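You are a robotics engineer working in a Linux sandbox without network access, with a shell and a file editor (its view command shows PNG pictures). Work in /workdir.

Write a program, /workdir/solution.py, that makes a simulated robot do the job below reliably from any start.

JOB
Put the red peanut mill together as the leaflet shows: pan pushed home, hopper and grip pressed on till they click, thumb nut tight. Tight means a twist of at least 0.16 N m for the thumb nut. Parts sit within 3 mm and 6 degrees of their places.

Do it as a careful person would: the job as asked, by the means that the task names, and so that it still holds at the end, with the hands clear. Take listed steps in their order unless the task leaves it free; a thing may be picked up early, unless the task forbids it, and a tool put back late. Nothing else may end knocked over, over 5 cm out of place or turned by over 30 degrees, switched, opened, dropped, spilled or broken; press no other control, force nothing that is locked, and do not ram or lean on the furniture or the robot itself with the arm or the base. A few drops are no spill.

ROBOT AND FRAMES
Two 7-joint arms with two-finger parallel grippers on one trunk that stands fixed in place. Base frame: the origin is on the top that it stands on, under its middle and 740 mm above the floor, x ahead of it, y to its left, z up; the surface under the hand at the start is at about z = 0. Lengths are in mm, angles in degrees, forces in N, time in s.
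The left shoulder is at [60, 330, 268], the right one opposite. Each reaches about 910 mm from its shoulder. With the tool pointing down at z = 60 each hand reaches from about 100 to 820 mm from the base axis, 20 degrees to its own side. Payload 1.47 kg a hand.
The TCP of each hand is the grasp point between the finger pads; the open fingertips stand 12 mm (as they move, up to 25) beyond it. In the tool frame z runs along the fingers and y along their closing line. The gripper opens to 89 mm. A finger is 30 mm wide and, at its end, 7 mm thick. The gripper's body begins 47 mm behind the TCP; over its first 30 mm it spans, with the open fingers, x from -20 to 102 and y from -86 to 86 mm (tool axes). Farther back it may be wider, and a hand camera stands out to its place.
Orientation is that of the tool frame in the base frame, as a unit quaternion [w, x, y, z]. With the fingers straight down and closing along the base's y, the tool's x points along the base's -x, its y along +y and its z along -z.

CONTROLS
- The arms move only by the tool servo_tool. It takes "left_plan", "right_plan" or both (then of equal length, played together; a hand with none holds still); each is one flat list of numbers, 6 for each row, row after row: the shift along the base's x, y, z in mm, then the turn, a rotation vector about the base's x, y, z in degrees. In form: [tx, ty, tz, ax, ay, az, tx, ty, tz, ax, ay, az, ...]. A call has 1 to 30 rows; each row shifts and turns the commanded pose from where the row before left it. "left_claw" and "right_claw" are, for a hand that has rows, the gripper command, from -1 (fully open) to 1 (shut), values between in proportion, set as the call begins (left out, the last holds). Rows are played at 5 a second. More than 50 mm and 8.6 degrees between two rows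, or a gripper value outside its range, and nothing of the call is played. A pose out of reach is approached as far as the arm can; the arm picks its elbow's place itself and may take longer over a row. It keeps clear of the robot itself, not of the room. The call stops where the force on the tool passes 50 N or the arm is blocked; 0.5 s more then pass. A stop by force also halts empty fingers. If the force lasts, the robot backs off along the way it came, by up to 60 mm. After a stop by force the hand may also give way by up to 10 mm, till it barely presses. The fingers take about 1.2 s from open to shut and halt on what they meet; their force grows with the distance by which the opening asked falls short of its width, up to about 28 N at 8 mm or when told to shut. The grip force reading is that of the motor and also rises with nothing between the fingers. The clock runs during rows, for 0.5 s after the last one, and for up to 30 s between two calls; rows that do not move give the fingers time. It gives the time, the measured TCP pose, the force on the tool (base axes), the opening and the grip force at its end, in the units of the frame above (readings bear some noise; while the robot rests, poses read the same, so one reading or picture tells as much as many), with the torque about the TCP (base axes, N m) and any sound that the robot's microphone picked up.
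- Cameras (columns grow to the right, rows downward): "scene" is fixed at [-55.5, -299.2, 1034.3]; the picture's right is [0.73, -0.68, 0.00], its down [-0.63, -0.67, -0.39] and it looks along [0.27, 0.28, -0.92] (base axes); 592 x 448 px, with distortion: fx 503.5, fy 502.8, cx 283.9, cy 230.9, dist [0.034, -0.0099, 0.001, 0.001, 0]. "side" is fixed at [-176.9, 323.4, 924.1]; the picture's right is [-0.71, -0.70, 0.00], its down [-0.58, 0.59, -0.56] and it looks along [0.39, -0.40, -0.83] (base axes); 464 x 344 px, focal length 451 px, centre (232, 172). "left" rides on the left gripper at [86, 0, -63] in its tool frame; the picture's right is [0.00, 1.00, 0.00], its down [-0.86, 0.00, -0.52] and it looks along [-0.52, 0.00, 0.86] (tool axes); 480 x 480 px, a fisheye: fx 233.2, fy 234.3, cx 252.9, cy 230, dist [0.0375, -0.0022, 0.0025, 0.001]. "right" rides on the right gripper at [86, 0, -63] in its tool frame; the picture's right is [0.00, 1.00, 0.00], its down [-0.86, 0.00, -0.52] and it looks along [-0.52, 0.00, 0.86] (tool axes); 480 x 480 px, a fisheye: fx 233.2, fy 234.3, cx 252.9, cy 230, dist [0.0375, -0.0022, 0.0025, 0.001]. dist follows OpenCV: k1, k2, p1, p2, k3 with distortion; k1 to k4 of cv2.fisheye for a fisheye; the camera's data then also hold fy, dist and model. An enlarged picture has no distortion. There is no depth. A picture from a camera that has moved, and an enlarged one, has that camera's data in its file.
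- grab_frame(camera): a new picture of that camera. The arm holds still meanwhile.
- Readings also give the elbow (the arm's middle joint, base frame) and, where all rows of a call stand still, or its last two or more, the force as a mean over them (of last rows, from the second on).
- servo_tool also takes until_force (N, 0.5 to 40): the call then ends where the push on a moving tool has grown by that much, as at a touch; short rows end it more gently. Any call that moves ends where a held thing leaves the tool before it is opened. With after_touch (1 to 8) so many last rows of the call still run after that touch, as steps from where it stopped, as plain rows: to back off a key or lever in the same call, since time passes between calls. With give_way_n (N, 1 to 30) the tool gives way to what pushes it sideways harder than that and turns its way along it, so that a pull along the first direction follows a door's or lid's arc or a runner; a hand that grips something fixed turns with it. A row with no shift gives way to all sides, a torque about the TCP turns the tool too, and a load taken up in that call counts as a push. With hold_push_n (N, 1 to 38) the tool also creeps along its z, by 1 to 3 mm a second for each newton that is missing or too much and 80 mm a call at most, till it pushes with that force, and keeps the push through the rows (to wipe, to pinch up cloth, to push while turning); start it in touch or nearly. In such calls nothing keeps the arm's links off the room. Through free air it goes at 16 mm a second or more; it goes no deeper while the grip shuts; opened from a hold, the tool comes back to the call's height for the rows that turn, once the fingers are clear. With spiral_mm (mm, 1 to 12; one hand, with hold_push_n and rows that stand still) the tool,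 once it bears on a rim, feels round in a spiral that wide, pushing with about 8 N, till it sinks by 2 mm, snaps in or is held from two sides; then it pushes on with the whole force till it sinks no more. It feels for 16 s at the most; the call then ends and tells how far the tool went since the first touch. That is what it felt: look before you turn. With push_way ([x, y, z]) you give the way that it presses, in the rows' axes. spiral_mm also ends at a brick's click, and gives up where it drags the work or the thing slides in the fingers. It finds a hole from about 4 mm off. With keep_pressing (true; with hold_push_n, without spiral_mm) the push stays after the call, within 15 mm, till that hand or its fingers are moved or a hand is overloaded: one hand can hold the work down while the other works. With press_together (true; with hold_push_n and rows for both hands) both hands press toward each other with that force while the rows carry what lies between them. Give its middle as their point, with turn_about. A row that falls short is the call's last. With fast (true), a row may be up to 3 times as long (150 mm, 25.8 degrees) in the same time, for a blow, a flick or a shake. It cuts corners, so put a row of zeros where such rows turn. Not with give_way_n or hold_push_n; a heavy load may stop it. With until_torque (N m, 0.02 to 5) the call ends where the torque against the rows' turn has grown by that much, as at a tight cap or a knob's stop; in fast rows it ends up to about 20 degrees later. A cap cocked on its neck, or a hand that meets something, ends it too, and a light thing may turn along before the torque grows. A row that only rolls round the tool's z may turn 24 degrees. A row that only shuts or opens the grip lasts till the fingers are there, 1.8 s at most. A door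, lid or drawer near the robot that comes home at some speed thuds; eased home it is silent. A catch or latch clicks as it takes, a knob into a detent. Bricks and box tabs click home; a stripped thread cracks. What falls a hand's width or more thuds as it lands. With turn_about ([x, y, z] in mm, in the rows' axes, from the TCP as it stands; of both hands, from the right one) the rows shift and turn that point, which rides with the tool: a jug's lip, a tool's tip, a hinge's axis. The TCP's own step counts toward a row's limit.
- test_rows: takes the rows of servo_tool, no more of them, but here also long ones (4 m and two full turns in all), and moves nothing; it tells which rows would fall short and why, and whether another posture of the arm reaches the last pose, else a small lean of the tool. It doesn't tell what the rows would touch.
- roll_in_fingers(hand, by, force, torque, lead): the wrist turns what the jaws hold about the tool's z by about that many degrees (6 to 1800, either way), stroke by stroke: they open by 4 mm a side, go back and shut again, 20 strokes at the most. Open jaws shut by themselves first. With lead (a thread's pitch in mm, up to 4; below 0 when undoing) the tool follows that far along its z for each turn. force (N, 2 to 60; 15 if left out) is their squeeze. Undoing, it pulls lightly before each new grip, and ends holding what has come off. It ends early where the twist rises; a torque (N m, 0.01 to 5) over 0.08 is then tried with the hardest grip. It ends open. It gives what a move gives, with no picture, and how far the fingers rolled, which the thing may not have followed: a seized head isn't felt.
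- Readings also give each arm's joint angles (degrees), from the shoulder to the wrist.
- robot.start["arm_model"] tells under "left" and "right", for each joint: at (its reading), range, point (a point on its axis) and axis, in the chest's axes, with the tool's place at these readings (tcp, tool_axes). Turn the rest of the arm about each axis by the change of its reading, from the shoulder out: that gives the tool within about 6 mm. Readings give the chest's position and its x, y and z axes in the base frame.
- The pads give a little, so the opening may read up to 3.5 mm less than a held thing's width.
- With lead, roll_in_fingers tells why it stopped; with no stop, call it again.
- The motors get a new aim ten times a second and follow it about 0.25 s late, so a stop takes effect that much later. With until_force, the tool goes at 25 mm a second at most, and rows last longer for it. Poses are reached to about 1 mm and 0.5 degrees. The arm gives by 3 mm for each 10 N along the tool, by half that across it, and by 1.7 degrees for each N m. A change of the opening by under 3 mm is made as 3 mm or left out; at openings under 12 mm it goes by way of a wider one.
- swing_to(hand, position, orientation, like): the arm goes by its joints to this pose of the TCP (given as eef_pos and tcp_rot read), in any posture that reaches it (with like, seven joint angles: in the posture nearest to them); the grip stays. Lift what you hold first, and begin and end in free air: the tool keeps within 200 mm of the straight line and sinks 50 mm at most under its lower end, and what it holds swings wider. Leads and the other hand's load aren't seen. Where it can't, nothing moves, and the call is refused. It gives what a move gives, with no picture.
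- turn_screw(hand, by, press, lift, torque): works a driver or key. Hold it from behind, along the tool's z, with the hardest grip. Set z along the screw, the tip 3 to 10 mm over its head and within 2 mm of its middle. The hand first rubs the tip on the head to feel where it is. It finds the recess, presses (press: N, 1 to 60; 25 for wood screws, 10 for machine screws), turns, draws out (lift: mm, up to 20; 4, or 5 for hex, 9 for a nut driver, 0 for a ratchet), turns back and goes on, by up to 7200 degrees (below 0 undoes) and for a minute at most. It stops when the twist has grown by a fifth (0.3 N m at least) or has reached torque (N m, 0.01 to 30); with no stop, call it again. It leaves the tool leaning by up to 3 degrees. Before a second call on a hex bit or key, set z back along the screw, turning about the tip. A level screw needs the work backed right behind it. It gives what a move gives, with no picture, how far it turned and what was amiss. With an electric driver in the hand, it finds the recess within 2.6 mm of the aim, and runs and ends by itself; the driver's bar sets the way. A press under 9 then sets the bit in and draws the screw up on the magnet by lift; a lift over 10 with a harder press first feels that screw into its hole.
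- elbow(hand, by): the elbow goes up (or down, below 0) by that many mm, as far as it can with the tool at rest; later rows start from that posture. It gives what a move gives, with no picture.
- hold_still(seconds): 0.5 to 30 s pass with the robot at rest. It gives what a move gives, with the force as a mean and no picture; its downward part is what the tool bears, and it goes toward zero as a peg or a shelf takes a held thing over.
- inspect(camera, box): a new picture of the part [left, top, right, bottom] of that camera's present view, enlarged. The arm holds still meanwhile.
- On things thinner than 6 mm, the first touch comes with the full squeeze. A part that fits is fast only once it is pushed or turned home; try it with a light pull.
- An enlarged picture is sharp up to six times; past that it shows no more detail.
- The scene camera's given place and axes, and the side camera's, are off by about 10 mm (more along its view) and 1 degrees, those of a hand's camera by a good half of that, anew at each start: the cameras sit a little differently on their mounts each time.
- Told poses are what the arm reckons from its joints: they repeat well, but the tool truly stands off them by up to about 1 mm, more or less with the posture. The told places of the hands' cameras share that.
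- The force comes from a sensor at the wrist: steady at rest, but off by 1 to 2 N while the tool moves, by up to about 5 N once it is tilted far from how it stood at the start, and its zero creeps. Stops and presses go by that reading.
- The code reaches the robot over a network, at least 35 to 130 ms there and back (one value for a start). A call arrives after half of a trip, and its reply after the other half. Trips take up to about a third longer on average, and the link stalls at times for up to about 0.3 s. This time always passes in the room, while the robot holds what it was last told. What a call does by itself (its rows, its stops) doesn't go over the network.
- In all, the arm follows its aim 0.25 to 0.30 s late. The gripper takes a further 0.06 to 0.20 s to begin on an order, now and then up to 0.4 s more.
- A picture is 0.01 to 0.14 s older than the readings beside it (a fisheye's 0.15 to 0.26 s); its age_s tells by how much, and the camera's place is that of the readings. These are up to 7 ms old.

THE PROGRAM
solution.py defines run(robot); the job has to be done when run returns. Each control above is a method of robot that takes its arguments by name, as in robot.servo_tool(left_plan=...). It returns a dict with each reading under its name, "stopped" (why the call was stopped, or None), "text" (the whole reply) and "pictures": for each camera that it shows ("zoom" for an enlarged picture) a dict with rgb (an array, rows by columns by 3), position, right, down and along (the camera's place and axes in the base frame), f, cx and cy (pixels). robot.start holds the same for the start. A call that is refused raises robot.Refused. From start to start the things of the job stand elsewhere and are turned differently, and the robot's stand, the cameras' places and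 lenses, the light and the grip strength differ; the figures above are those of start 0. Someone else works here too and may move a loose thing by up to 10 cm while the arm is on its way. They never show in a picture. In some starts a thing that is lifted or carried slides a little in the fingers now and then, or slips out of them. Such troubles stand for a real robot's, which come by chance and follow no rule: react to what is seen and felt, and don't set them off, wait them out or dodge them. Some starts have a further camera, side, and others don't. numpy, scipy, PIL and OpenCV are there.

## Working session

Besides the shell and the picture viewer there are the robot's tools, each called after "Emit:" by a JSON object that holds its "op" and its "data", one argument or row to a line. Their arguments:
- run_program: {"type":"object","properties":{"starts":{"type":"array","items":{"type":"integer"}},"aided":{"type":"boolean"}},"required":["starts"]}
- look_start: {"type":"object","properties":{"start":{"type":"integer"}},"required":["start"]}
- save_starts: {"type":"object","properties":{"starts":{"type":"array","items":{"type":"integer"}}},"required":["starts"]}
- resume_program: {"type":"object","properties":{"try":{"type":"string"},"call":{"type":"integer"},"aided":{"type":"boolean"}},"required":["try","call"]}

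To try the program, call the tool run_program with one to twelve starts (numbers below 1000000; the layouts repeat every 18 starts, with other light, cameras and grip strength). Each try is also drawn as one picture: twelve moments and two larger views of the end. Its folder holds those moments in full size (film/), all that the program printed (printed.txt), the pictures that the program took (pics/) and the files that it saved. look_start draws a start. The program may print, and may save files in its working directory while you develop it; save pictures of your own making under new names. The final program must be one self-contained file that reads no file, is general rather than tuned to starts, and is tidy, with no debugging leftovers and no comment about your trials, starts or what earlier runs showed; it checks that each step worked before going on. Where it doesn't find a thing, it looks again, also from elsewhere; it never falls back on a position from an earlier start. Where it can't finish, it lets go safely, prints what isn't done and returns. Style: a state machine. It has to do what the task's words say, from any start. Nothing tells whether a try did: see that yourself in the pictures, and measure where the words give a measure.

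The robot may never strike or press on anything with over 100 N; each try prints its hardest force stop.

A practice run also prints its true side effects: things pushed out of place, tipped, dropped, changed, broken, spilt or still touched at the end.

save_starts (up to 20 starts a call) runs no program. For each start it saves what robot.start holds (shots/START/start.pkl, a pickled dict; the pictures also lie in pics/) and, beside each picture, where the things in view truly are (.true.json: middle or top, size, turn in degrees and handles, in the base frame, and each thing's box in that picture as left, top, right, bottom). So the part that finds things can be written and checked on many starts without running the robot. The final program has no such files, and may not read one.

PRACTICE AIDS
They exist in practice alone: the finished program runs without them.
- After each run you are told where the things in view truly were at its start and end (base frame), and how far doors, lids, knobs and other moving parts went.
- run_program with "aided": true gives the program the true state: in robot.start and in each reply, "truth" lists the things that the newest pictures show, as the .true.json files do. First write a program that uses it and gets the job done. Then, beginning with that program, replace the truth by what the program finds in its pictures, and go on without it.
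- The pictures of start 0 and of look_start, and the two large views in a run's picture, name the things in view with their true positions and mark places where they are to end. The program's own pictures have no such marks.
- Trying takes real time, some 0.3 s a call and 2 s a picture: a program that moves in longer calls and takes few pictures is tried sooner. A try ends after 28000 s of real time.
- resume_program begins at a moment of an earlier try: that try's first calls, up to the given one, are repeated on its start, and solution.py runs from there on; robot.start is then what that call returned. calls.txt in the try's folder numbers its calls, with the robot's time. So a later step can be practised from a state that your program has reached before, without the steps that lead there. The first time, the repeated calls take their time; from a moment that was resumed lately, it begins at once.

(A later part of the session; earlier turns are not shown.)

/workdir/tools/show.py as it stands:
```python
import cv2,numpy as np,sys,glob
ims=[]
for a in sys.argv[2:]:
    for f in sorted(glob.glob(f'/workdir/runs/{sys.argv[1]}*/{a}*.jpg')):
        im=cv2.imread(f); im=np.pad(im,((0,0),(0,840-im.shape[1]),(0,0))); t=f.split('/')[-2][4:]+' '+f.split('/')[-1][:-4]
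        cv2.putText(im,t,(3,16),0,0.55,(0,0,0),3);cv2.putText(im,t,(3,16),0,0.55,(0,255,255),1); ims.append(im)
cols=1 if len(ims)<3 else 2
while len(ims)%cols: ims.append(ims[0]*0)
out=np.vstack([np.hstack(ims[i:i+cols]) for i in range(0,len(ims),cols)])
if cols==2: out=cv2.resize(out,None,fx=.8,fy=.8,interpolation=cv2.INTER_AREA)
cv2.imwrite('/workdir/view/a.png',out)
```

Emit:
{"op": "run_program", "data": {
  "starts": [44,45,46,47,48,50]
}}

```text
start 44: the program ran to its end; ended at 1436 s after 810 calls; force stops 0; side effects: none; picture: runs/035_start44/film.png
truly, at the start (base frame, mm): peanut mill middle [346.0, 60.0, 90.0], turned 165.0 degrees; catch pan middle [201.0, 132.0, 25.0], turned -15.0 degrees; ring burr middle [192.0, -102.0, 18.0], turned 63.0 degrees; auger middle [447.0, -147.0, 54.0], turned 94.0 degrees; hopper cover middle [440.0, 271.0, 17.0], turned -156.0 degrees; crank middle [397.0, -83.0, 29.0], turned 165.0 degrees; hopper middle [357.0, 368.0, 36.0], turned 60.0 degrees; thumb nut middle [205.0, 353.0, 12.0], turned -101.0 degrees; crank grip middle [414.0, -228.0, 16.0], turned -143.0 degrees; mill leaflet middle [611.0, 66.0, 133.0], turned -91.0 degrees; mill board middle [347.0, 98.0, 12.0], turned -91.0 degrees
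truly, at the end (base frame, mm): peanut mill middle [352.0, 71.0, 90.0], turned 161.0 degrees; catch pan middle [351.0, 68.0, 36.0], turned 161.0 degrees; ring burr middle [346.0, 52.0, 82.0], turned 161.0 degrees; auger middle [346.0, 51.0, 116.0], turned 162.0 degrees; hopper cover middle [346.0, 52.0, 140.0], turned 171.0 degrees; crank middle [312.0, 63.0, 163.0], turned 161.0 degrees; hopper middle [346.0, 52.0, 110.0], turned 10.0 degrees; thumb nut middle [346.0, 52.0, 169.0], turned 118.0 degrees; crank grip middle [274.0, 76.0, 177.0], turned 1.0 degrees; mill board middle [347.0, 98.0, 12.0], turned -91.0 degrees
cover, pick: the cover isn't where it was
grip, carry: the mill isn't where it was
The pan doesn't sit in its place.
pan, pick: the left hand was caught on its way out
pan, recover: the left hand was caught on its way out
pan, carry: the mill isn't where it was
pan, carry: it has shifted in the fingers
pan, set_down: it has shifted in the fingers
The mill is assembled.

start 45: the program ran to its end; ended at 1083 s after 621 calls; force stops 0; side effects: none; picture: runs/035_start45/film.png
truly, at the start (base frame, mm): peanut mill middle [338.0, 59.0, 90.0], turned -5.0 degrees; catch pan middle [155.0, 188.0, 24.0], turned 49.0 degrees; ring burr middle [214.0, 59.0, 20.0], turned -94.0 degrees; auger middle [285.0, -336.0, 15.0], turned 171.0 degrees; hopper cover middle [402.0, 339.0, 17.0], turned -155.0 degrees; crank middle [274.0, 215.0, 21.0], turned 110.0 degrees; hopper middle [359.0, 219.0, 36.0], turned -78.0 degrees; thumb nut middle [252.0, 431.0, 8.0], turned 37.0 degrees; crank grip middle [279.0, -150.0, 22.0], turned 156.0 degrees; mill leaflet middle [600.0, 64.0, 133.0], turned -91.0 degrees; mill board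 middle [310.0, 48.0, 12.0], turned -94.0 degrees
truly, at the end (base frame, mm): peanut mill middle [338.0, 59.0, 90.0], turned -5.0 degrees; catch pan middle [339.0, 62.0, 36.0], turned -5.0 degrees; ring burr middle [340.0, 79.0, 82.0], turned -5.0 degrees; auger middle [339.0, 79.0, 116.0], turned 86.0 degrees; hopper cover middle [339.0, 79.0, 140.0], turned 155.0 degrees; crank middle [376.0, 77.0, 163.0], turned -4.0 degrees; hopper middle [339.0, 79.0, 110.0], turned -98.0 degrees; thumb nut middle [339.0, 79.0, 169.0], turned 145.0 degrees; crank grip middle [415.0, 74.0, 177.0], turned 175.0 degrees
auger, carry: the mill isn't where it was
The mill is assembled.

start 46: the program ran to its end; ended at 1175 s after 656 calls; force stops 0; side effects: none; picture: runs/035_start46/film.png
truly, at the start (base frame, mm): peanut mill middle [243.0, 15.0, 90.0], turned -92.0 degrees; catch pan middle [301.0, 130.0, 26.0], turned 92.0 degrees; ring burr middle [375.0, -305.0, 19.0], turned 145.0 degrees; auger middle [180.0, -355.0, 15.0], turned 171.0 degrees; hopper cover middle [361.0, 328.0, 15.0], turned -46.0 degrees; crank middle [244.0, -139.0, 21.0], turned 155.0 degrees; hopper middle [290.0, 237.0, 36.0], turned 80.0 degrees; thumb nut middle [394.0, 155.0, 16.0], turned 35.0 degrees; crank grip middle [388.0, -143.0, 22.0], turned -99.0 degrees; mill leaflet middle [560.0, -25.0, 133.0], turned -90.0 degrees; mill board middle [292.0, 13.0, 12.0], turned -92.0 degrees
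truly, at the end (base frame, mm): peanut mill middle [243.0, 15.0, 90.0], turned -92.0 degrees; catch pan middle [245.0, 15.0, 36.0], turned -92.0 degrees; ring burr middle [262.0, 14.0, 82.0], turned 88.0 degrees; auger middle [263.0, 15.0, 116.0], turned 90.0 degrees; hopper cover middle [263.0, 15.0, 140.0], turned -65.0 degrees; crank middle [263.0, -22.0, 163.0], turned -90.0 degrees; hopper middle [263.0, 14.0, 110.0], turned 47.0 degrees; thumb nut middle [263.0, 14.0, 169.0], turned -155.0 degrees; crank grip middle [262.0, -62.0, 177.0], turned 68.0 degrees
auger, pick: the auger isn't in the right hand
auger, pick: the auger isn't in the right hand
auger, carry: the mill isn't where it was
auger, carry: it has shifted in the fingers
The mill is assembled.

start 47: the program ran to its end; ended at 2447 s after 1435 calls; force stops 0; side effects: none; picture: runs/035_start47/film.png
truly, at the start (base frame, mm): peanut mill middle [233.0, -43.0, 90.0], turned 152.0 degrees; catch pan middle [392.0, 188.0, 26.0], turned 127.0 degrees; ring burr middle [257.0, -340.0, 19.0], turned -174.0 degrees; auger middle [262.0, -173.0, 54.0], turned 101.0 degrees; hopper cover middle [188.0, 240.0, 17.0], turned 0.0 degrees; crank middle [123.0, -187.0, 19.0], turned 2.0 degrees; hopper middle [283.0, 271.0, 36.0], turned -27.0 degrees; thumb nut middle [235.0, 171.0, 16.0], turned 102.0 degrees; crank grip middle [433.0, -262.0, 19.0], turned 16.0 degrees; mill leaflet middle [560.0, -25.0, 133.0], turned -90.0 degrees; mill board middle [285.0, -25.0, 12.0], turned -90.0 degrees
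truly, at the end (base frame, mm): peanut mill middle [234.0, -44.0, 90.0], turned 152.0 degrees; catch pan middle [345.0, 156.0, 26.0], turned 60.0 degrees; ring burr middle [224.0, -61.0, 82.0], turned 151.0 degrees; auger middle [225.0, -61.0, 116.0], turned 115.0 degrees; hopper cover middle [224.0, -61.0, 140.0], turned 50.0 degrees; crank middle [192.0, -77.0, 163.0], turned -155.0 degrees; hopper middle [224.0, -61.0, 110.0], turned -40.0 degrees; thumb nut middle [224.0, -61.0, 169.0], turned -121.0 degrees; crank grip middle [156.0, -94.0, 177.0], turned 74.0 degrees
cover, carry: the mill isn't where it was
cover, follow_mill: the mill wasn't found
cover, follow_mill: the mill wasn't found
crank, carry: no way was found
The pan doesn't sit in its place.
pan, pick: the right hand was caught on its way out
pan, recover: the right hand was caught on its way out
pan, carry: the mill isn't where it was
pan, set_down: it has shifted in the fingers
pan, set_down: the spot to set it down on isn't free
pan, set_down: the spot to set it down on isn't free
pan, set_down: the spot to set it down on isn't free
pan, set_down: the spot to set it down on isn't free
pan, set_down: it has shifted in the fingers
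Not done: pan, crank

start 48: the program ran to its end; ended at 364 s after 202 calls; force stops 0; side effects: none; picture: runs/035_start48/film.png
truly, at the start (base frame, mm): peanut mill middle [226.0, -114.0, 90.0], turned -87.0 degrees; catch pan middle [117.0, 114.0, 25.0], turned 12.0 degrees; ring burr middle [340.0, -435.0, 17.0], turned -144.0 degrees; auger middle [157.0, -497.0, 15.0], turned 2.0 degrees; hopper cover middle [368.0, 175.0, 17.0], turned -72.0 degrees; crank middle [375.0, -217.0, 26.0], turned -165.0 degrees; hopper middle [255.0, 105.0, 36.0], turned -20.0 degrees; thumb nut middle [401.0, 44.0, 16.0], turned 106.0 degrees; crank grip middle [474.0, -324.0, 14.0], turned -158.0 degrees; mill leaflet middle [555.0, -90.0, 133.0], turned -87.0 degrees; mill board middle [276.0, -111.0, 12.0], turned -87.0 degrees; feeder leaflet middle [579.0, -175.0, 813.0], turned -90.0 degrees
truly, at the end (base frame, mm): peanut mill middle [226.0, -114.0, 90.0], turned -87.0 degrees; catch pan middle [170.0, 48.0, 26.0], turned 150.0 degrees; ring burr middle [340.0, -435.0, 17.0], turned -144.0 degrees; auger middle [157.0, -497.0, 15.0], turned 2.0 degrees; hopper cover middle [368.0, 175.0, 17.0], turned -72.0 degrees; crank middle [375.0, -217.0, 26.0], turned -165.0 degrees; hopper middle [255.0, 105.0, 36.0], turned -20.0 degrees; thumb nut middle [401.0, 44.0, 16.0], turned 106.0 degrees; crank grip middle [474.0, -324.0, 14.0], turned -158.0 degrees; mill leaflet middle [555.0, -90.0, 133.0], turned -87.0 degrees; mill board middle [276.0, -111.0, 12.0], turned -87.0 degrees
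pan, pick: the pan isn't where it was
pan, carry: no way was found
pan, carry: no way was found
pan, carry: no way was found
pan, carry: no way was found
pan, carry: no way was found
pan, carry: no way was found
pan, carry: no way was found
pan, carry: no way was found
pan, carry: no way was found
Not done: pan, burr, auger, hopper, cover, crank, nut, grip

start 50: the program ran to its end; ended at 301 s after 178 calls; force stops 0; side effects: none; picture: runs/035_start50/film.png
truly, at the start (base frame, mm): peanut mill middle [386.0, -53.0, 90.0], turned 103.0 degrees; catch pan middle [365.0, 92.0, 26.0], turned 1.0 degrees; ring burr middle [314.0, -188.0, 20.0], turned 76.0 degrees; auger middle [174.0, -190.0, 46.0], turned -139.0 degrees; hopper cover middle [485.0, 206.0, 17.0], turned 117.0 degrees; crank middle [351.0, -281.0, 21.0], turned -32.0 degrees; hopper middle [441.0, 115.0, 36.0], turned -83.0 degrees; thumb nut middle [297.0, 80.0, 16.0], turned 34.0 degrees; crank grip middle [53.0, -205.0, 14.0], turned -83.0 degrees; mill leaflet middle [610.0, -101.0, 133.0], turned -89.0 degrees; mill board middle [352.0, -61.0, 12.0], turned -90.0 degrees
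truly, at the end (base frame, mm): peanut mill middle [386.0, -53.0, 90.0], turned 103.0 degrees; catch pan middle [330.0, 199.0, 26.0], turned 15.0 degrees; ring burr middle [314.0, -188.0, 20.0], turned 76.0 degrees; auger middle [174.0, -190.0, 46.0], turned -139.0 degrees; hopper cover middle [485.0, 206.0, 17.0], turned 117.0 degrees; crank middle [351.0, -281.0, 21.0], turned -32.0 degrees; hopper middle [441.0, 115.0, 36.0], turned -83.0 degrees; thumb nut middle [297.0, 80.0, 16.0], turned 34.0 degrees; crank grip middle [53.0, -205.0, 14.0], turned -83.0 degrees; mill leaflet middle [610.0, -101.0, 133.0], turned -89.0 degrees
pan, carry: the mill isn't where it was
pan, carry: no way was found
pan, carry: no way was found
pan, carry: no way was found
pan, carry: no way was found
pan, carry: no way was found
pan, carry: no way was found
pan, carry: no way was found
pan, carry: no way was found
pan, carry: no way was found
Not done: pan, burr, auger, hopper, cover, crank, nut, grip
```

```bash
cd /workdir; sed -n '/pan pick/,$p' runs/035_start48/log.txt | cut -c1-240 | head -70; echo; echo ======; sed -n '/pan pick/,$p' runs/035_start50/log.txt | cut -c1-240 | head -50
```

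```text
116 pan pick (sim 193, real 205)
   begin right cost 5.6 w75 yaw 0 lean -15 at [30.2 37.5 24.5] q [83, 7, -4, 119, 2, 57, -114]
   confirm 120 pan [0.67] w0.66 n428 [-0.8  0.1  0.7] [ 0.5  0.1 -0.1] 
   confirm 123 pan [0.1] w0.06 n477 [-9.5 18.3 -0. ] [-0.1  0.1 -8.2] 
  PRINT pan, pick: the pan isn't where it was
!! TROUBLE
123 pan recover (sim 208, real 220)
124 pan seek (sim 212, real 222)
   examine 144 pan [0.59, 0.55] w0.48 n998 [ 38.5 176.2  17. ] tilt 0 yaw -14 
144 pan pick (sim 246, real 252)
   POSTURE OFF 151 [  30.    2.  -15.  121.   13.   65. -118.] [16.5, 1.8, -1.4, 120.5, 12.2, 65.1, -117.8]
   REFUSED swing_to it found no way there; nothing moved [  77.   13.    1.  117.   37.   55. -111.]
   REFUSED swing_to it found no way there; nothing moved [ 78.  13.  -0. 117.  37.  56.  69.]
   begin left cost 12.9 w14 yaw 90 lean -15 at [ -0.  -24.   42.2] q [135, -39, -20, 157, 158, -47, -153]
   confirm 165 pan [0.58] w0.54 n504 [-1.2  0.4  0.5] [-0.1  0.1 -0.1] 
   confirm 168 pan [0.54] w0.50 n337 [0.3 0.3 0.1] [0.1 0.  0.1] 
   > 170 l  p [27.1, 132.1, 40.9] F [0.0, -0.1, 0.1] w 14.0
172 pan carry (sim 303, real 294)
  PRINT pan, carry: no way was found
!! TROUBLE
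173 pan recover (sim 304, real 297)
173 pan carry (sim 304, real 297)
  PRINT pan, carry: no way was found
!! TROUBLE
174 pan recover (sim 307, real 300)
174 pan carry (sim 307, real 300)
  PRINT pan, carry: no way was found
!! TROUBLE
175 pan recover (sim 309, real 302)
175 pan carry (sim 309, real 302)
  PRINT pan, carry: no way was found
!! TROUBLE
176 pan recover (sim 311, real 305)
176 pan carry (sim 311, real 305)
  PRINT pan, carry: no way was found
!! TROUBLE
177 pan recover (sim 313, real 308)
177 pan carry (sim 313, real 308)
  PRINT pan, carry: no way was found
!! TROUBLE
178 pan recover (sim 315, real 311)
178 pan carry (sim 315, real 311)
  PRINT pan, carry: no way was found
!! TROUBLE
179 pan recover (sim 318, real 314)
179 pan carry (sim 318, real 314)
  PRINT pan, carry: no way was found
!! TROUBLE
180 pan recover (sim 320, real 317)
180 pan carry (sim 320, real 317)
  PRINT pan, carry: no way was found
!! TROUBLE
181 pan give_up (sim 322, real 320)
   REFUSED swing_to it found no way there; nothing moved [ 72. -19. -21. 152.  74.  -7.   2.]
   begin left cost 4.5 to [-178.6  -58.2    0.1] tilt 0 q [72, -27, -1, 150, -13, 67, 137]
   measure 194 pan [0.4, 0.52] w0.39 n535 [-4.1  2.5 -2.8] [4.7 8.  0.6] 
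   > 195 l ['stopped in row 26 (left hand): touch'] p [190.4, 83.7, 62.4] F [-0.4, -0.2, -0.6] w 14.0
  PRINT Not done: pan, burr, auger, hopper, cover, crank, nut, grip
truth {}
end 199 sim 364.1 real 360 {'pan': 10} mill [ 246.3 -112.9    7.9] -86.9

======
108 pan pick (sim 169, real 185)
   POSTURE OFF 111 [ 56.  -0. -11. 126. -11.  66. 143.] [43.4, -0.2, 2.4, 126.1, -10.7, 65.8, 142.6]
   begin left cost 5.0 w52 yaw -90 lean -15 at [-0.  -2.2 33.9] q [56, 0, -11, 126, -11, 66, 143]
   confirm 113 pan [0.69] w0.66 n446 [-0.3 -0.6  0.1] [-0.4  0.3 -0.1] 
   confirm 116 pan [0.63] w0.62 n440 [0.1 0.  0.5] [-0.  0.  0.] 
   > 118 l  p [365.4, 67.5, 42.4] F [-0.1, -0.3, 0.2] w 52.1
120 pan carry (sim 197, real 213)
  ## FAULT mill_any
   begin left cost 3.0 to [ -0.  -99.   11.5] tilt 0 q [34, 19, -4, 91, 14, 79, -131]
  PRINT pan, carry: the mill isn't where it was
!! TROUBLE
129 pan follow_mill (sim 215, real 237)
   mill [366.6 -57.6   8. ] 103.1 [0.31, 0.36, 0.56]
142 pan recover (sim 232, real 256)
142 pan carry (sim 232, real 256)
  PRINT pan, carry: no way was found
!! TROUBLE
146 pan recover (sim 240, real 263)
146 pan carry (sim 240, real 263)
  PRINT pan, carry: no way was found
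!! TROUBLE
147 pan recover (sim 242, real 265)
147 pan carry (sim 242, real 265)
  PRINT pan, carry: no way was found
!! TROUBLE
148 pan recover (sim 243, real 267)
148 pan carry (sim 243, real 267)
  PRINT pan, carry: no way was found
!! TROUBLE
149 pan recover (sim 245, real 269)
149 pan carry (sim 245, real 269)
  PRINT pan, carry: no way was found
!! TROUBLE
150 pan recover (sim 247, real 271)
150 pan carry (sim 247, real 271)
  PRINT pan, carry: no way was found
!! TROUBLE
151 pan recover (sim 248, real 273)
151 pan carry (sim 248, real 273)
  PRINT pan, carry: no way was found
!! TROUBLE
152 pan recover (sim 250, real 275)
152 pan carry (sim 250, real 275)
  PRINT pan, carry: no way was found
!! TROUBLE
153 pan recover (sim 252, real 277)
153 pan carry (sim 252, real 277)
  PRINT pan, carry: no way was found
!! TROUBLE
154 pan give_up (sim 253, real 279)
```

```bash
cd /workdir; grep -n "pan " runs/035_start44/log.txt | sed -n '1,16p' | cut -c1-240; echo ...; sed -n '/None review/,$p' runs/035_start44/log.txt | cut -c1-260 | head -80
```

```text
4:   examine 67 pan [0.55, 0.64] w0.45 n996 [200.5 131.7  25.2] tilt 14 yaw -15 
13:123 pan pick (sim 204, real 215)
15:   confirm 128 pan [0.61] w0.54 n518 [-0.  -0.6  0.5] [-0.2  0.2  0. ] 
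16:   confirm 131 pan [0.5] w0.40 n321 [0.2 0.3 0.4] [ 0.3  0.2 -0. ] 
18:135 pan carry (sim 231, real 234)
20:   measure 140 pan [0.45, 0.65] w0.46 n606 [ 0.1  1.4 -0.5] [0.5 0.1 0.2] [0.53/437 [-0.1  0.2  0.5]] [0.59/537 [-0.2  0.5 -0.1]]
21:140 pan insert (sim 238, real 244)
22:   measure 145 pan [0.48, 0.68] w0.47 n499 [-0.1 -0.1 -0.9] [ 0.5  0.  -0. ] [0.58/189 [-0.2  0.   1. ]] [0.63/520 [0.  0.  0.4]]
23:   measure 149 pan [0.49, 0.7] w0.48 n497 [ 0.1  0.  -0.1] [ 0.1 -0.  -0.1] [0.53/186 [ 0.1 -0.2  1. ]] [0.63/522 [0.1 0.  0.4]]
25:168 pan verify (sim 276, real 286)
26:   verify 171 pan [0.56, 0.49] w0.48 n282 [ 0.7 -1.5  1.5] [-2.7 -0.6 -0.2] [0.54/483 [0.1 0.4 0.7]] [0.62/541 [-0.1  0.5 -0.4]]
27:171 pan press (sim 278, real 288)
31:185 pan verify (sim 304, real 306)
32:   verify 187 pan [0.6] w0.48 n222 [ 0.1 -0.2 -0.5] [ 0.8 -0.1 -0.2] [0.64/331 [-0.  -0.4  0.7]]
187:619 pan verify (sim 1101, real 1143)
188:   verify 627 pan [0.49, 0.33] w0.31 n432 [0.4 7.6 2.6] [-2.4 -1.1 -0.6] [0.55/626 [-1.1  0.1  0.6]] [0.50/782 [-1.5  0.3  0.8]]
...
619 None review (sim 1101, real 1143)
619 pan verify (sim 1101, real 1143)
   verify 627 pan [0.49, 0.33] w0.31 n432 [0.4 7.6 2.6] [-2.4 -1.1 -0.6] [0.55/626 [-1.1  0.1  0.6]] [0.50/782 [-1.5  0.3  0.8]]
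  PRINT The pan doesn't sit in its place.
   examine 633 pan [0.48, 0.5] w0.42 n287 [345.   57.1  36.8] tilt 1 yaw 165 
633 pan pick (sim 1124, real 1164)
   begin left cost 2.7 w14 yaw 90 lean 15 at [ -0.  -29.8  42.5] q [39, -19, -10, 145, 16, 51, 95]
   confirm 637 pan [0.61] w0.55 n235 [-0.1 -0.6  0.4] [-0.1 -0.3 -0.1] 
   confirm 640 pan [0.56] w0.49 n215 [-0.1 -0.5  0.9] [-1.3 -0.1  0.2] 
   > 642 l  p [360.0, 108.0, 62.1] F [-0.2, 0.4, -0.2] w 14.0
   > 643 l ['stopped in row 2 (left hand): touch'] p [359.4, 108.8, 71.0] F [-0.6, 1.3, -0.7] w 14.0
   > 644 l ['stopped in row 2 (left hand): touch'] p [359.5, 108.9, 72.6] F [0.0, 1.2, -0.6] w 14.0
  PRINT pan, pick: the left hand was caught on its way out
!! TROUBLE
644 pan recover (sim 1146, real 1182)
   > 645 l ['stopped in row 1 (left hand): touch'] p [358.7, 109.2, 72.9] F [-1.0, 2.8, 0.0] w 14.0
   > 646 l ['stopped in row 1 (left hand): touch'] p [358.3, 109.8, 72.9] F [-1.5, 5.1, -0.6] w 14.0
  PRINT pan, recover: the left hand was caught on its way out
!! TROUBLE
646 pan recover (sim 1148, real 1186)
646 pan carry (sim 1148, real 1186)
   begin left cost 1.0 to [  0.  -59.   11.5] tilt 0 q [29, -24, -12, 140, 11, 63, 87]
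  PRINT pan, carry: the mill isn't where it was
!! TROUBLE
652 pan follow_mill (sim 1160, real 1202)
   mill [345.4  51.    8. ] 160.7 [0.13, 0.14, 0.16]
666 pan recover (sim 1183, real 1233)
666 pan carry (sim 1183, real 1233)
   begin left cost 0.9 to [  0.  -59.   11.5] tilt 0 q [28, -21, -13, 137, 11, 65, 82]
   measure 674 pan [0.31, 0.38] w0.22 n532 [ -1.8 -12.3  -7.9] [-16.1   1.7   1.2] [0.20/500 [-0.6  0.5  0.6]] [0.57/872 [-1.2  0.9 -0.5]]
  PRINT pan, carry: it has shifted in the fingers
!! TROUBLE
674 pan recover (sim 1199, real 1247)
674 pan carry (sim 1199, real 1247)
674 pan set_down (sim 1199, real 1247)
   begin left cost 4.1 to [  49.5 -199.    19.6] tilt 15 q [45, 8, -12, 116, -20, 98, -25]
   measure 684 pan [0.32, 0.54] w0.33 n549 [-5.1  1.9  1.2] [ 6.4  9.  -1.9] 
  PRINT pan, set_down: it has shifted in the fingers
!! TROUBLE
684 pan recover (sim 1219, real 1267)
684 pan carry (sim 1219, real 1267)
684 pan set_down (sim 1219, real 1267)
   begin left cost 4.6 to [  64.5 -242.3   19.4] tilt 15 q [-11, 9, -13, 120, 31, 101, 26]
   measure 697 pan [0.33, 0.57] w0.41 n626 [ 0.5  2.4 -0.9] [ 0.1  0.1 -0.5] 
   ease 703 -11.6:1.0 -7.7:0.6 -5.6:0.6 -4.4:0.2 -3.3:0.4/F4,1
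   examine 715 pan [0.59, 0.61] w0.51 n1037 [354.3 283.4  26.4] tilt 0 yaw 150 
715 pan pick (sim 1275, real 1320)
   begin left cost 2.1 w14 yaw 90 lean 15 at [ -0.  -27.3  33.4] q [7, -18, -14, 144, 9, 63, 50]
   confirm 718 pan [0.66] w0.64 n493 [-0.2  0.6  0.3] [ 0.2  0.3 -0.1] 
   confirm 721 pan [0.62] w0.57 n329 [0.1 0.2 0.4] [0.  0.  0.1] 
   > 723 l  p [379.6, 326.6, 41.2] F [-0.2, 0.3, 0.0] w 14.0
725 pan carry (sim 1300, real 1339)
   begin left cost 0.9 to [  0.  -59.   11.5] tilt 0 q [28, -20, -13, 138, 12, 63, 81]
   measure 733 pan [0.35, 0.62] w0.42 n446 [0.2 0.5 1.4] [ 0.2 -0.2  0.2] [0.48/484 [-0.6  0.5  0.3]] [0.57/864 [-0.7  0.5 -0.7]]
733 pan insert (sim 1314, real 1353)
   measure 738 pan [0.52, 0.67] w0.52 n449 [-0.1  0.2 -0.4] [-0.2  0.1 -0.3] [0.61/224 [-0.3 -0.1  1.5]] [0.62/576 [ 0.   0.  -1.1]]
   ease 753 -62.4:0.9 -59.6:0.7 -57.5:0.6/F-0,2 -56.1:0.4/F0,2 -53.5:0.9/F0,2 -52.3:0.9/F-0,2 -49.4:0.7 -48.1:0.9/F0,2 -31.9:0.8 -16.1:0.9 -5.7:0.7 -4.8:0.8 -2.2:0.8 0.3:1.1
755 pan verify (sim 1348, real 1390)
   verify 758 pan [0.63, 0.54] w0.52 n404 [ 0.2  1.8 -0. ] [ 0.5 -0.2 -0.2] [0.57/470 [0.  0.6 1. ]] [0.57/796 [ 0.  -0.4  0.8]]
758 pan press (sim 1349, real 1392)
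   > 759 l  p [372.4, 132.6, 223.5] F [0.1, 0.0, -0.1] w 0.0
   begin left cost 0.5 (0, 0) q [31, -18, -12, 143, 14, 55, -7]
   ease 767 -1.5:0.5 -1.4:0.3/F4,2
769 pan verify (sim 1374, real 1414)
   verify 771 pan [0.46] w0.35 n218 [ 0.5 -0.7  0.7] [-1.7 -0.8 -0.6] [0.60/568 [0.  0.5 0.7]]
771 crank straighten (sim 1375, real 1416)
   begin left cost 3.1 w14 yaw 0 lean 30 at [35.3  0.  28.4] q [47, -7, -11, 120, 21, 83, 50]
   confirm 775 crank [0.44] w0.41 n170 [-1.6 -0.8  0.2] [-0.2 -0.2 -0.5] 
   confirm 778 crank [0.48] w0.43 n156 [0.2 0.1 0.2] [-0.2 -0.3  0. ] 
   > 780 l  p [311.7, 39.8, 178.1] F [0.0, 0.5, -0.1] w 14.0
   ease 790 -0.1:21.2 -0.1:18.2 0.0:16.1 0.1:13.8 -0.1:11.4/F1,2 0.1:9.3 0.0:6.6 0.1:4.6/F1,2 0.0:2.3/F0,2 0.0:0.3/F-0,2
792 crank verify (sim 1401, real 1443)
   verify 794 crank [0.52] w0.37 n162 [-0.1  0.3  0.1] [-0.9  2.2 -0.1] [0.47/803 [ 1.6 -0.5  0.8]]
794 nut tighten (sim 1402, real 1445)
   begin left cost 1.0 w27 yaw -15 lean 0 at [-0.   0.  27.1] q [53, -15, -8, 127, -2, 68, 12]
   confirm 798 nut [0.72] w0.66 n169 [-0.7 -0.4  1.2] [-0.1 -0.3 -0. ] 
   confirm 801 nut [0.75] w0.68 n169 [-0.4  0.1  0.9] [ 0.1 -0.   0. ] 
   > 803 l  p [345.6, 51.5, 191.1] F [-1.0, -0.7, 0.3] w 26.9
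   > 804 roll_in_fingers ['fingers rolled: 1.0', 'strokes: 2', 'stopped: the twist at the wrist rose to the torque asked for']
806 nut verify (sim 1430, real 1473)
```

```bash
cd /workdir; sed -n '/cover carry/,/crank insert/p' runs/035_start47/log.txt | cut -c1-200 | head -60; echo ...; sed -n '/None review/,$p' runs/035_start47/log.txt | cut -c1-230 | head -90
```

```text
337 cover carry (sim 520, real 566)
  ## FAULT mill_any
   begin right cost 0.2 to [  0.   0. 123.] tilt 0 q [69, -15, -6, 131, 0, 79, 6]
  PRINT cover, carry: the mill isn't where it was
!! TROUBLE
344 cover follow_mill (sim 531, real 580)
   mill [212.2 -31.4   8. ] 161.7 [0.09, 0.1, 0.07]
  PRINT cover, follow_mill: the mill wasn't found
!! TROUBLE
393 cover follow_mill (sim 598, real 660)
   mill [212.2 -31.4   8. ] 161.7 [0.09, 0.1, 0.06]
  PRINT cover, follow_mill: the mill wasn't found
!! TROUBLE
439 cover follow_mill (sim 661, real 741)
   mill [224.5 -61.7   8. ] 151.8 [0.21, 0.15, 0.51]
451 cover recover (sim 678, real 764)
451 cover carry (sim 678, real 764)
   begin right cost 0.2 to [  0.   0. 123.] tilt 0 q [64, -19, -7, 135, 1, 79, 11]
   measure 457 cover [0.62, 0.54] w0.54 n670 [-0.2  0.6  0.1] [-0.2 -0.1 -0.1] [0.50/799 [0.2 0.6 0.8]] [0.54/955 [ 0.5  0.  -1.1]]
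457 cover insert (sim 687, real 776)
   measure 461 cover [0.62, 0.6] w0.58 n659 [-0.  -0.2  0.1] [0. 0. 0.] [0.53/497 [-0.3  0.   0.6]] [0.58/475 [ 0.1 -0.6 -1.1]]
   ease 474 -31.6:0.4 -29.8:0.4 -28.5:0.4 -25.9:0.3 -23.6:0.5 -22.6:0.3 -20.3:0.5 -16.0:0.6 -5.5:0.6 -4.6:0.5 -2.2:0.7 -1.7:0.4/F4,1
476 cover verify (sim 706, real 798)
   verify 479 cover [0.59, 0.57] w0.48 n623 [-0.1  0.4  0.3] [ 0.6 -0.3  0. ] [0.49/644 [-0.3  0.2  0.9]] [0.52/567 [ 0.2 -0.7 -1.2]]
479 crank gauge (sim 708, real 801)
   gauge 486 square [0.67, 0.5] w0.51 n449 [0.2 0.1 0.6] [ 0.  -0.   7.3] 
   square 22.3
486 crank pick (sim 716, real 809)
   REFUSED swing_to it found no way there; nothing moved [  81.   15.   -2.  110.   11.   57. -105.]
   REFUSED swing_to it found no way there; nothing moved [ 81.   9.   4. 120.   9.  44. -69.]
   REFUSED swing_to it found no way there; nothing moved [ 82.  15.  -3. 110.  11.  57.  75.]
   begin right cost 13.1 w29 yaw 180 lean 30 at [ 0.3 -0.  29.6] q [52, -15, -5, 153, -162, -60, -146]
   confirm 514 crank [0.59] w0.57 n356 [-0.2  0.5 -0.2] [ 0.1  0.1 -0.1] 
   confirm 517 crank [0.54] w0.53 n320 [ 0.  -0.1  0.5] [ 0.2 -0.   0.1] 
   > 519 r  p [86.2, -188.1, 31.1] F [1.8, 0.6, 1.6] w 28.5
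521 crank carry (sim 779, real 862)
   REFUSED swing_to it found no way there; nothing moved [ 64. -12.  -6. 118. -52. -13. -83.]
   REFUSED swing_to it found no way there; nothing moved [ 64. -12.  -6. 118. -52. -13. -83.]
  PRINT crank, carry: no way was found
!! TROUBLE
522 crank recover (sim 781, real 864)
522 crank gauge (sim 781, real 864)
   gauge 535 square [0.54, 0.66] w0.53 n455 [-0.   0.4  0.6] [  0.  -0. -22.] 
   square 23.0
535 crank carry (sim 804, real 887)
   begin right cost 1.4 to [  0.    0.  143.3] tilt 0 q [76, -36, 1, 154, -33, 62, -82]
   measure 543 crank [0.55, 0.61] w0.55 n442 [ 0.2 -1.   0.7] [-0.1  0.1  0.6] [0.52/454 [-1.5  0.3  0.1]] [0.46/991 [ 0.6 -1.  -0.7]]
543 crank insert (sim 818, real 900)
...
669 None review (sim 1139, real 1210)
669 pan verify (sim 1139, real 1210)
   verify 679 pan [0.58, 0.51] w0.40 n387 [-0.1  7.9  3. ] [-1.7 -0.1 -0.3] [0.57/651 [-0.5  0.7  0.9]] [0.54/863 [-0.3  0.   1. ]]
  PRINT The pan doesn't sit in its place.
   examine 685 pan [0.42, 0.5] w0.35 n387 [232.4 -46.6  36.9] tilt 1 yaw 152 
685 pan pick (sim 1163, real 1233)
   begin right cost 1.9 w14 yaw 90 lean 30 at [ -0.  -31.9  33.8] q [66, 11, -7, 110, 0, 88, -3]
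   confirm 689 pan [0.6] w0.49 n226 [-0.2 -0.6 -0.5] [ 1.1  0.1 -0.3] 
   confirm 692 pan [0.52] w0.43 n258 [-0.1 -0.   0.1] [ 0.6  0.  -0. ] 
   > 694 r  p [259.5, 2.5, 52.4] F [0.4, 1.4, 1.8] w 14.1
   > 695 r ['stopped in row 2 (right hand): touch'] p [259.5, 2.7, 60.9] F [1.1, 1.2, 1.5] w 14.1
   > 696 r ['stopped in row 1 (right hand): touch'] p [259.4, 2.7, 61.1] F [1.4, 0.7, 1.2] w 14.1
  PRINT pan, pick: the right hand was caught on its way out
!! TROUBLE
696 pan recover (sim 1182, real 1249)
   > 697 r ['stopped in row 1 (right hand): touch'] p [259.4, 2.7, 61.3] F [1.6, 0.7, -0.7] w 14.1
   > 698 r ['stopped in row 1 (right hand): touch'] p [259.6, 2.8, 61.7] F [2.4, 1.8, -1.2] w 14.1
  PRINT pan, recover: the right hand was caught on its way out
!! TROUBLE
698 pan recover (sim 1184, real 1253)
698 pan carry (sim 1184, real 1253)
   begin right cost 0.7 to [  0.  -39.   11.5] tilt 0 q [65, 26, -6, 82, 1, 102, -3]
  PRINT pan, carry: the mill isn't where it was
!! TROUBLE
702 pan follow_mill (sim 1188, real 1262)
   mill [225.  -61.2   8. ] -27.8 [0.11, 0.11, 0.12]
756 pan recover (sim 1271, real 1353)
756 pan carry (sim 1271, real 1353)
756 pan set_down (sim 1271, real 1353)
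   POSTURE OFF 758 [  32.  -50.  -30.  101.    7.   95. -151.] [10.1, -41.2, -26.1, 99.7, 21.6, 99.9, -164.8]
   begin right cost 2.4 to [ 21.2 184.   -0. ] tilt 0 q [81, 21, -11, 102, -24, 73, -54]
   measure 764 pan [0.38] w0.20 n159 [-12.    4.7 -11.9] [ 2.6  8.3 -0.3] 
  PRINT pan, set_down: it has shifted in the fingers
!! TROUBLE
764 pan recover (sim 1291, real 1373)
764 pan carry (sim 1291, real 1373)
764 pan set_down (sim 1291, real 1373)
   begin right cost 5.0 to [ 17.5 185.2  19.4] tilt 15 q [85, 22, -12, 97, -30, 83, -53]
   measure 767 pan [0.38] w0.26 n174 [-7.1  0.7  2. ] [-0.2  0.2 -1.6] 
   > 768 r ['stopped in row 19 (right hand): touch'] p [312.6, 108.2, 121.6] F [-1.2, -0.3, -0.3] w 14.1
  PRINT pan, set_down: the spot to set it down on isn't free
!! TROUBLE
768 pan recover (sim 1300, real 1384)
769 pan carry (sim 1304, real 1387)
769 pan set_down (sim 1304, real 1387)
   begin right cost 5.0 to [ 17.4 185.1  19.5] tilt 15 q [85, 22, -12, 97, -30, 82, -53]
   measure 772 pan [0.34] w0.27 n269 [-1.3  1.4  6.6] [ 5.  13.8 -3.1] 
   > 773 r ['stopped in row 19 (right hand): touch'] p [314.1, 103.9, 121.4] F [-0.9, -0.5, -0.1] w 14.1
  PRINT pan, set_down: the spot to set it down on isn't free
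!! TROUBLE
773 pan recover (sim 1313, real 1398)
774 pan carry (sim 1317, real 1402)
774 pan set_down (sim 1317, real 1402)
   begin right cost 5.0 to [ 17.5 185.2  19.4] tilt 15 q [84, 21, -12, 98, -30, 82, -53]
   measure 777 pan [0.4] w0.23 n163 [15.3 -5.6 -1.5] [ -4.6 -14.4  -1. ] 
   > 778 r ['stopped in row 19 (right hand): touch'] p [316.2, 103.3, 121.7] F [-0.8, -0.6, 0.1] w 14.1
  PRINT pan, set_down: the spot to set it down on isn't free
!! TROUBLE
778 pan recover (sim 1326, real 1413)
779 pan carry (sim 1330, real 1416)
779 pan set_down (sim 1330, real 1416)
   begin right cost 5.0 to [ 17.5 185.2  19.5] tilt 15 q [84, 22, -12, 98, -30, 82, -52]
   measure 782 pan [0.36] w0.25 n190 [ 8.8 -4.5  0.2] [ -5.7 -13.9  -2.5] 
   > 783 r ['stopped in row 19 (right hand): touch'] p [317.8, 101.8, 121.7] F [-0.3, 0.1, -1.2] w 14.1
  PRINT pan, set_down: the spot to set it down on isn't free
!! TROUBLE
783 pan recover (sim 1339, real 1427)
784 pan carry (sim 1343, real 1430)
784 pan set_down (sim 1343, real 1430)
   begin right cost 5.0 to [ 17.5 185.3  19.5] tilt 15 q [84, 22, -12, 97, -29, 83, -52]
   measure 787 pan [0.61] w0.57 n261 [ 8.  -3.9  0.3] [ 5.8 21.5 -0.9] 
  PRINT pan, set_down: it has shifted in the fingers
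!! TROUBLE
787 pan recover (sim 1347, real 1437)
787 pan carry (sim 1347, real 1437)
787 pan set_down (sim 1347, real 1437)
   begin right cost 11.0 to [ 66.9 162.2  53.1] tilt 45 q [32, 6, -7, 125, 65, 76, 51]
   measure 797 pan [0.5, 0.65] w0.45 n711 [ 0.4 -0.1 -0.2] [-0.5 -0.3 -0.2] 
   ease 803 -11.9:0.3 -7.5:0.1 -5.8:0.5 -4.7:0.3 -3.2:0.2/F3,1
   examine 818 pan [0.55, 0.66] w0.56 n1098 [359.6  52.   25.5] tilt 0 yaw 30 
   examine 818 pan [0.55, 0.66] w0.56 n1098 [359.6  52.   25.5] tilt 0 yaw 30 
818 pan pick (sim 1394, real 1484)
   begin left cost 24.9 w14 yaw 90 lean 0 at [ -0.  -24.   35.6] q [53, 1, -8, 126, 1, 53, -16]
   confirm 822 pan [0.66] w0.62 n496 [-0.3  0.7  0.2] [ 0.2 -0.2  0. ] 
   confirm 825 pan [0.56] w0.54 n314 [-0.7  0.2  0.1] [ 0.1  0.4 -0.2] 
   > 827 l  p [382.7, 12.7, 43.5] F [-0.3, 0.3, 0.7] w 14.1
829 pan carry (sim 1419, real 1502)
829 pan set_down (sim 1419, real 1502)
   begin left cost 0.4 to [ 27.7 247.3  -0. ] tilt 0 q [41, -13, -9, 140, -3, 53, 3]
   measure 836 pan [0.42, 0.55] w0.37 n569 [ 1.1 -0.   0.9] [ 0.2 -0.2  0.3] 
```

```bash
cd /workdir; sed -n '/auger pick/,/hopper pick/p' runs/035_start46/log.txt | cut -c1-220 | head -70; python3 tools/show.py 035_start44 0627 0633; cp view/a.png view/b.png; grep -h "pan verify" -A1 runs/035_start4[567]/log.txt | grep "verify [0-9]* pan" | cut -c1-200
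```

```text
250 auger pick (sim 406, real 406)
   begin right cost 7.3 w19 yaw -30 lean 90 at [-20.1  11.6  76. ] q [-4, -33, -17, 156, -8, 86, -88]
   confirm 254 auger [0.45] w0.35 n204 [-0.5  0.8 -0. ] [ 0.   0.  -0.3] 
   confirm 257 auger [0.42] w0.34 n203 [0.3 0.2 0.1] [0.  0.1 0.2] 
   > 259 r  p [184.1, -388.1, 38.2] F [-0.1, -1.6, 6.7] w 13.7
  PRINT auger, pick: the auger isn't in the right hand
!! TROUBLE
259 auger recover (sim 425, real 423)
262 auger seek (sim 434, real 428)
   examine 274 auger [0.42, 0.51] w0.39 n380 [ 180.5 -352.9   16. ] tilt 92 yaw 85 
274 auger pick (sim 449, real 441)
   begin right cost 7.2 w19 yaw -30 lean 90 at [-20.1  11.6  76. ] q [-6, -32, -16, 155, -6, 86, -86]
   confirm 277 auger [0.45] w0.36 n204 [-0.7  1.4  0.2] [ 0.1  0.2 -0.5] 
   confirm 280 auger [0.43] w0.34 n203 [ 0.1 -0.5  0.2] [0.  0.  0.2] 
   > 282 r  p [182.5, -386.0, 38.6] F [-0.6, -1.5, 5.2] w 14.4
  PRINT auger, pick: the auger isn't in the right hand
!! TROUBLE
284 auger recover (sim 474, real 460)
   > 285 r ['heard: thud'] p [206.5, -393.6, 163.2] F [0.1, 0.6, 0.0] w 32.9
285 auger seek (sim 475, real 461)
   examine 301 auger [0.07, 0.05] w0.02 n305 [213.9 -42.8  33.2] tilt 101 yaw 167 
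   examine 307 auger [0.58, 0.59] w0.53 n343 [ 217.8 -327.2   16.5] tilt 90 yaw 82 
307 auger pick (sim 504, real 489)
   begin right cost 2.8 w19 yaw 15 lean 30 at [-16.3  -4.4  84.3] q [34, 5, -14, 134, -11, 101, 153]
   confirm 311 auger [0.55] w0.51 n184 [-0.7  0.9 -0.1] [ 0.1  0.1 -0.1] 
   confirm 314 auger [0.58] w0.51 n171 [ 0.1 -0.3  0.2] [-0. -0. -0.] 
   > 316 r  p [250.6, -304.2, 33.7] F [-0.3, 0.5, 0.6] w 18.9
318 auger carry (sim 531, real 513)
  ## FAULT mill_any
   begin right cost 0.3 to [ 0.  0. 62.] tilt 0 q [57, 3, -8, 105, 14, 99, 26]
  PRINT auger, carry: the mill isn't where it was
!! TROUBLE
327 auger follow_mill (sim 545, real 533)
   mill [262.4  14.    8. ] -92.2 [0.42, 0.42, 0.49]
342 auger recover (sim 566, real 562)
342 auger carry (sim 566, real 562)
   begin right cost 0.4 to [ 0.  0. 62.] tilt 0 q [54, 7, -7, 101, 17, 97, 33]
   measure 350 auger [0.52, 0.44] w0.43 n274 [ -4.4  16.1 -13.6] [15.3  3.8 -0.1] [0.45/867 [0.4 0.  0.2]] [0.50/1109 [-0.4 -0.  -0.1]]
  PRINT auger, carry: it has shifted in the fingers
!! TROUBLE
350 auger recover (sim 582, real 587)
350 auger carry (sim 582, real 587)
   begin right cost 0.2 to [ 0.  0. 62.] tilt 0 q [64, 0, -7, 106, 4, 89, 13]
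   measure 361 auger [0.38, 0.55] w0.40 n256 [0.5 0.2 0.1] [-0.8 -0.2  0.3] [0.48/959 [ 0.2 -0.2 -0.6]] [0.53/810 [0.6 0.3 0.1]]
361 auger insert (sim 600, real 608)
   measure 365 auger [0.45, 0.48] w0.34 n245 [-0.1  0.1 -0.2] [0.5 0.5 0. ] [0.47/897 [-0.   0.1 -0.1]] [0.58/326 [ 0.4 -0.1  0. ]]
   ease 382 -106.0:0.7 -103.9:0.7 -102.2:0.5 -99.9:0.2 -97.8:0.5 -96.4:0.5 -93.7:0.2 -80.1:0.3 -64.3:0.3 -47.9:0.5 -32.0:0.8 -16.2:0.6/F1,3 -5.9:0.6/F1,3 -3.8:0.9 -2.2:0.8 -1.4:0.8/F5,4
384 auger verify (sim 628, real 643)
   verify 387 auger [0.44, 0.38] w0.26 n169 [ 0.9 -0.2 -0.3] [-0.3 -0.4  0. ] [0.47/771 [-0.2  0.4  0.4]] [0.60/686 [0.3 0.7 0.2]]
387 hopper pick (sim 629, real 645)
   verify 155 pan [0.67, 0.61] w0.59 n479 [0.6 0.6 0.1] [0.  0.  0.4] [0.56/475 [-0.3 -0.2  0.7]] [0.59/457 [0.5 0.4 0.2]]
   verify 170 pan [0.66] w0.62 n240 [ 0.6 -0.2  0.1] [ 0.8 -0.1 -0.1] [0.57/368 [0.1 0.2 0.4]]
   verify 617 pan [0.5, 0.5] w0.46 n407 [ 0.4 -0.3 -0.1] [ 0.5 -0.1  0.2] [0.54/675 [ 1.2 -1.3  0.3]] [0.56/722 [ 0.1 -1.   0.9]]
   verify 168 pan [0.67, 0.58] w0.50 n536 [-0.5  1.   0.2] [ 0.4 -0.1 -0.2] [0.54/358 [0.7 0.5 1.1]] [0.62/451 [1.  0.6 0.2]]
   verify 180 pan [0.0] w0.00 n0 [0. 0. 0.] [0. 0. 0.] [0.61/169 [0.1 0.1 0.5]]
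   verify 210 pan [0.49] w0.46 n197 [-0.1 -0.5  0.3] [-1.  -0.2 -0.7] [0.45/530 [0.  0.1 0.9]]
   verify 650 pan [0.48, 0.47] w0.43 n423 [-0.2 17.6  0.3] [ 0.5  0.2 -0.3] [0.48/874 [-0.8 -0.5  1. ]] [0.59/793 [-0.3 -0.1  0.5]]
   verify 162 pan [0.69, 0.59] w0.61 n486 [-0.7  1.2  0.1] [-0.   0.1 -0.4] [0.59/460 [ 0.2 -0.1  0.5]] [0.59/413 [ 0.2 -0.4  0.5]]
   verify 177 pan [0.58] w0.48 n236 [-0.2 -0.6  0.1] [ 1.5 -0.2 -0.1] [0.60/445 [-0.8  0.8  1.3]]
   verify 679 pan [0.58, 0.51] w0.40 n387 [-0.1  7.9  3. ] [-1.7 -0.1 -0.3] [0.57/651 [-0.5  0.7  0.9]] [0.54/863 [-0.3  0.   1. ]]
```

```bash
cd /workdir; python3 - <<'E'
import cv2,numpy as np
ims=[cv2.imread(f) for f in ['runs/035_start44/0627_pan_verify.jpg','runs/035_start47/0679_pan_verify.jpg']]
cv2.imwrite('view/a.png',cv2.resize(np.vstack(ims),None,fx=1.4,fy=1.4,interpolation=cv2.INTER_CUBIC))
E
```

```text
(no output)
```

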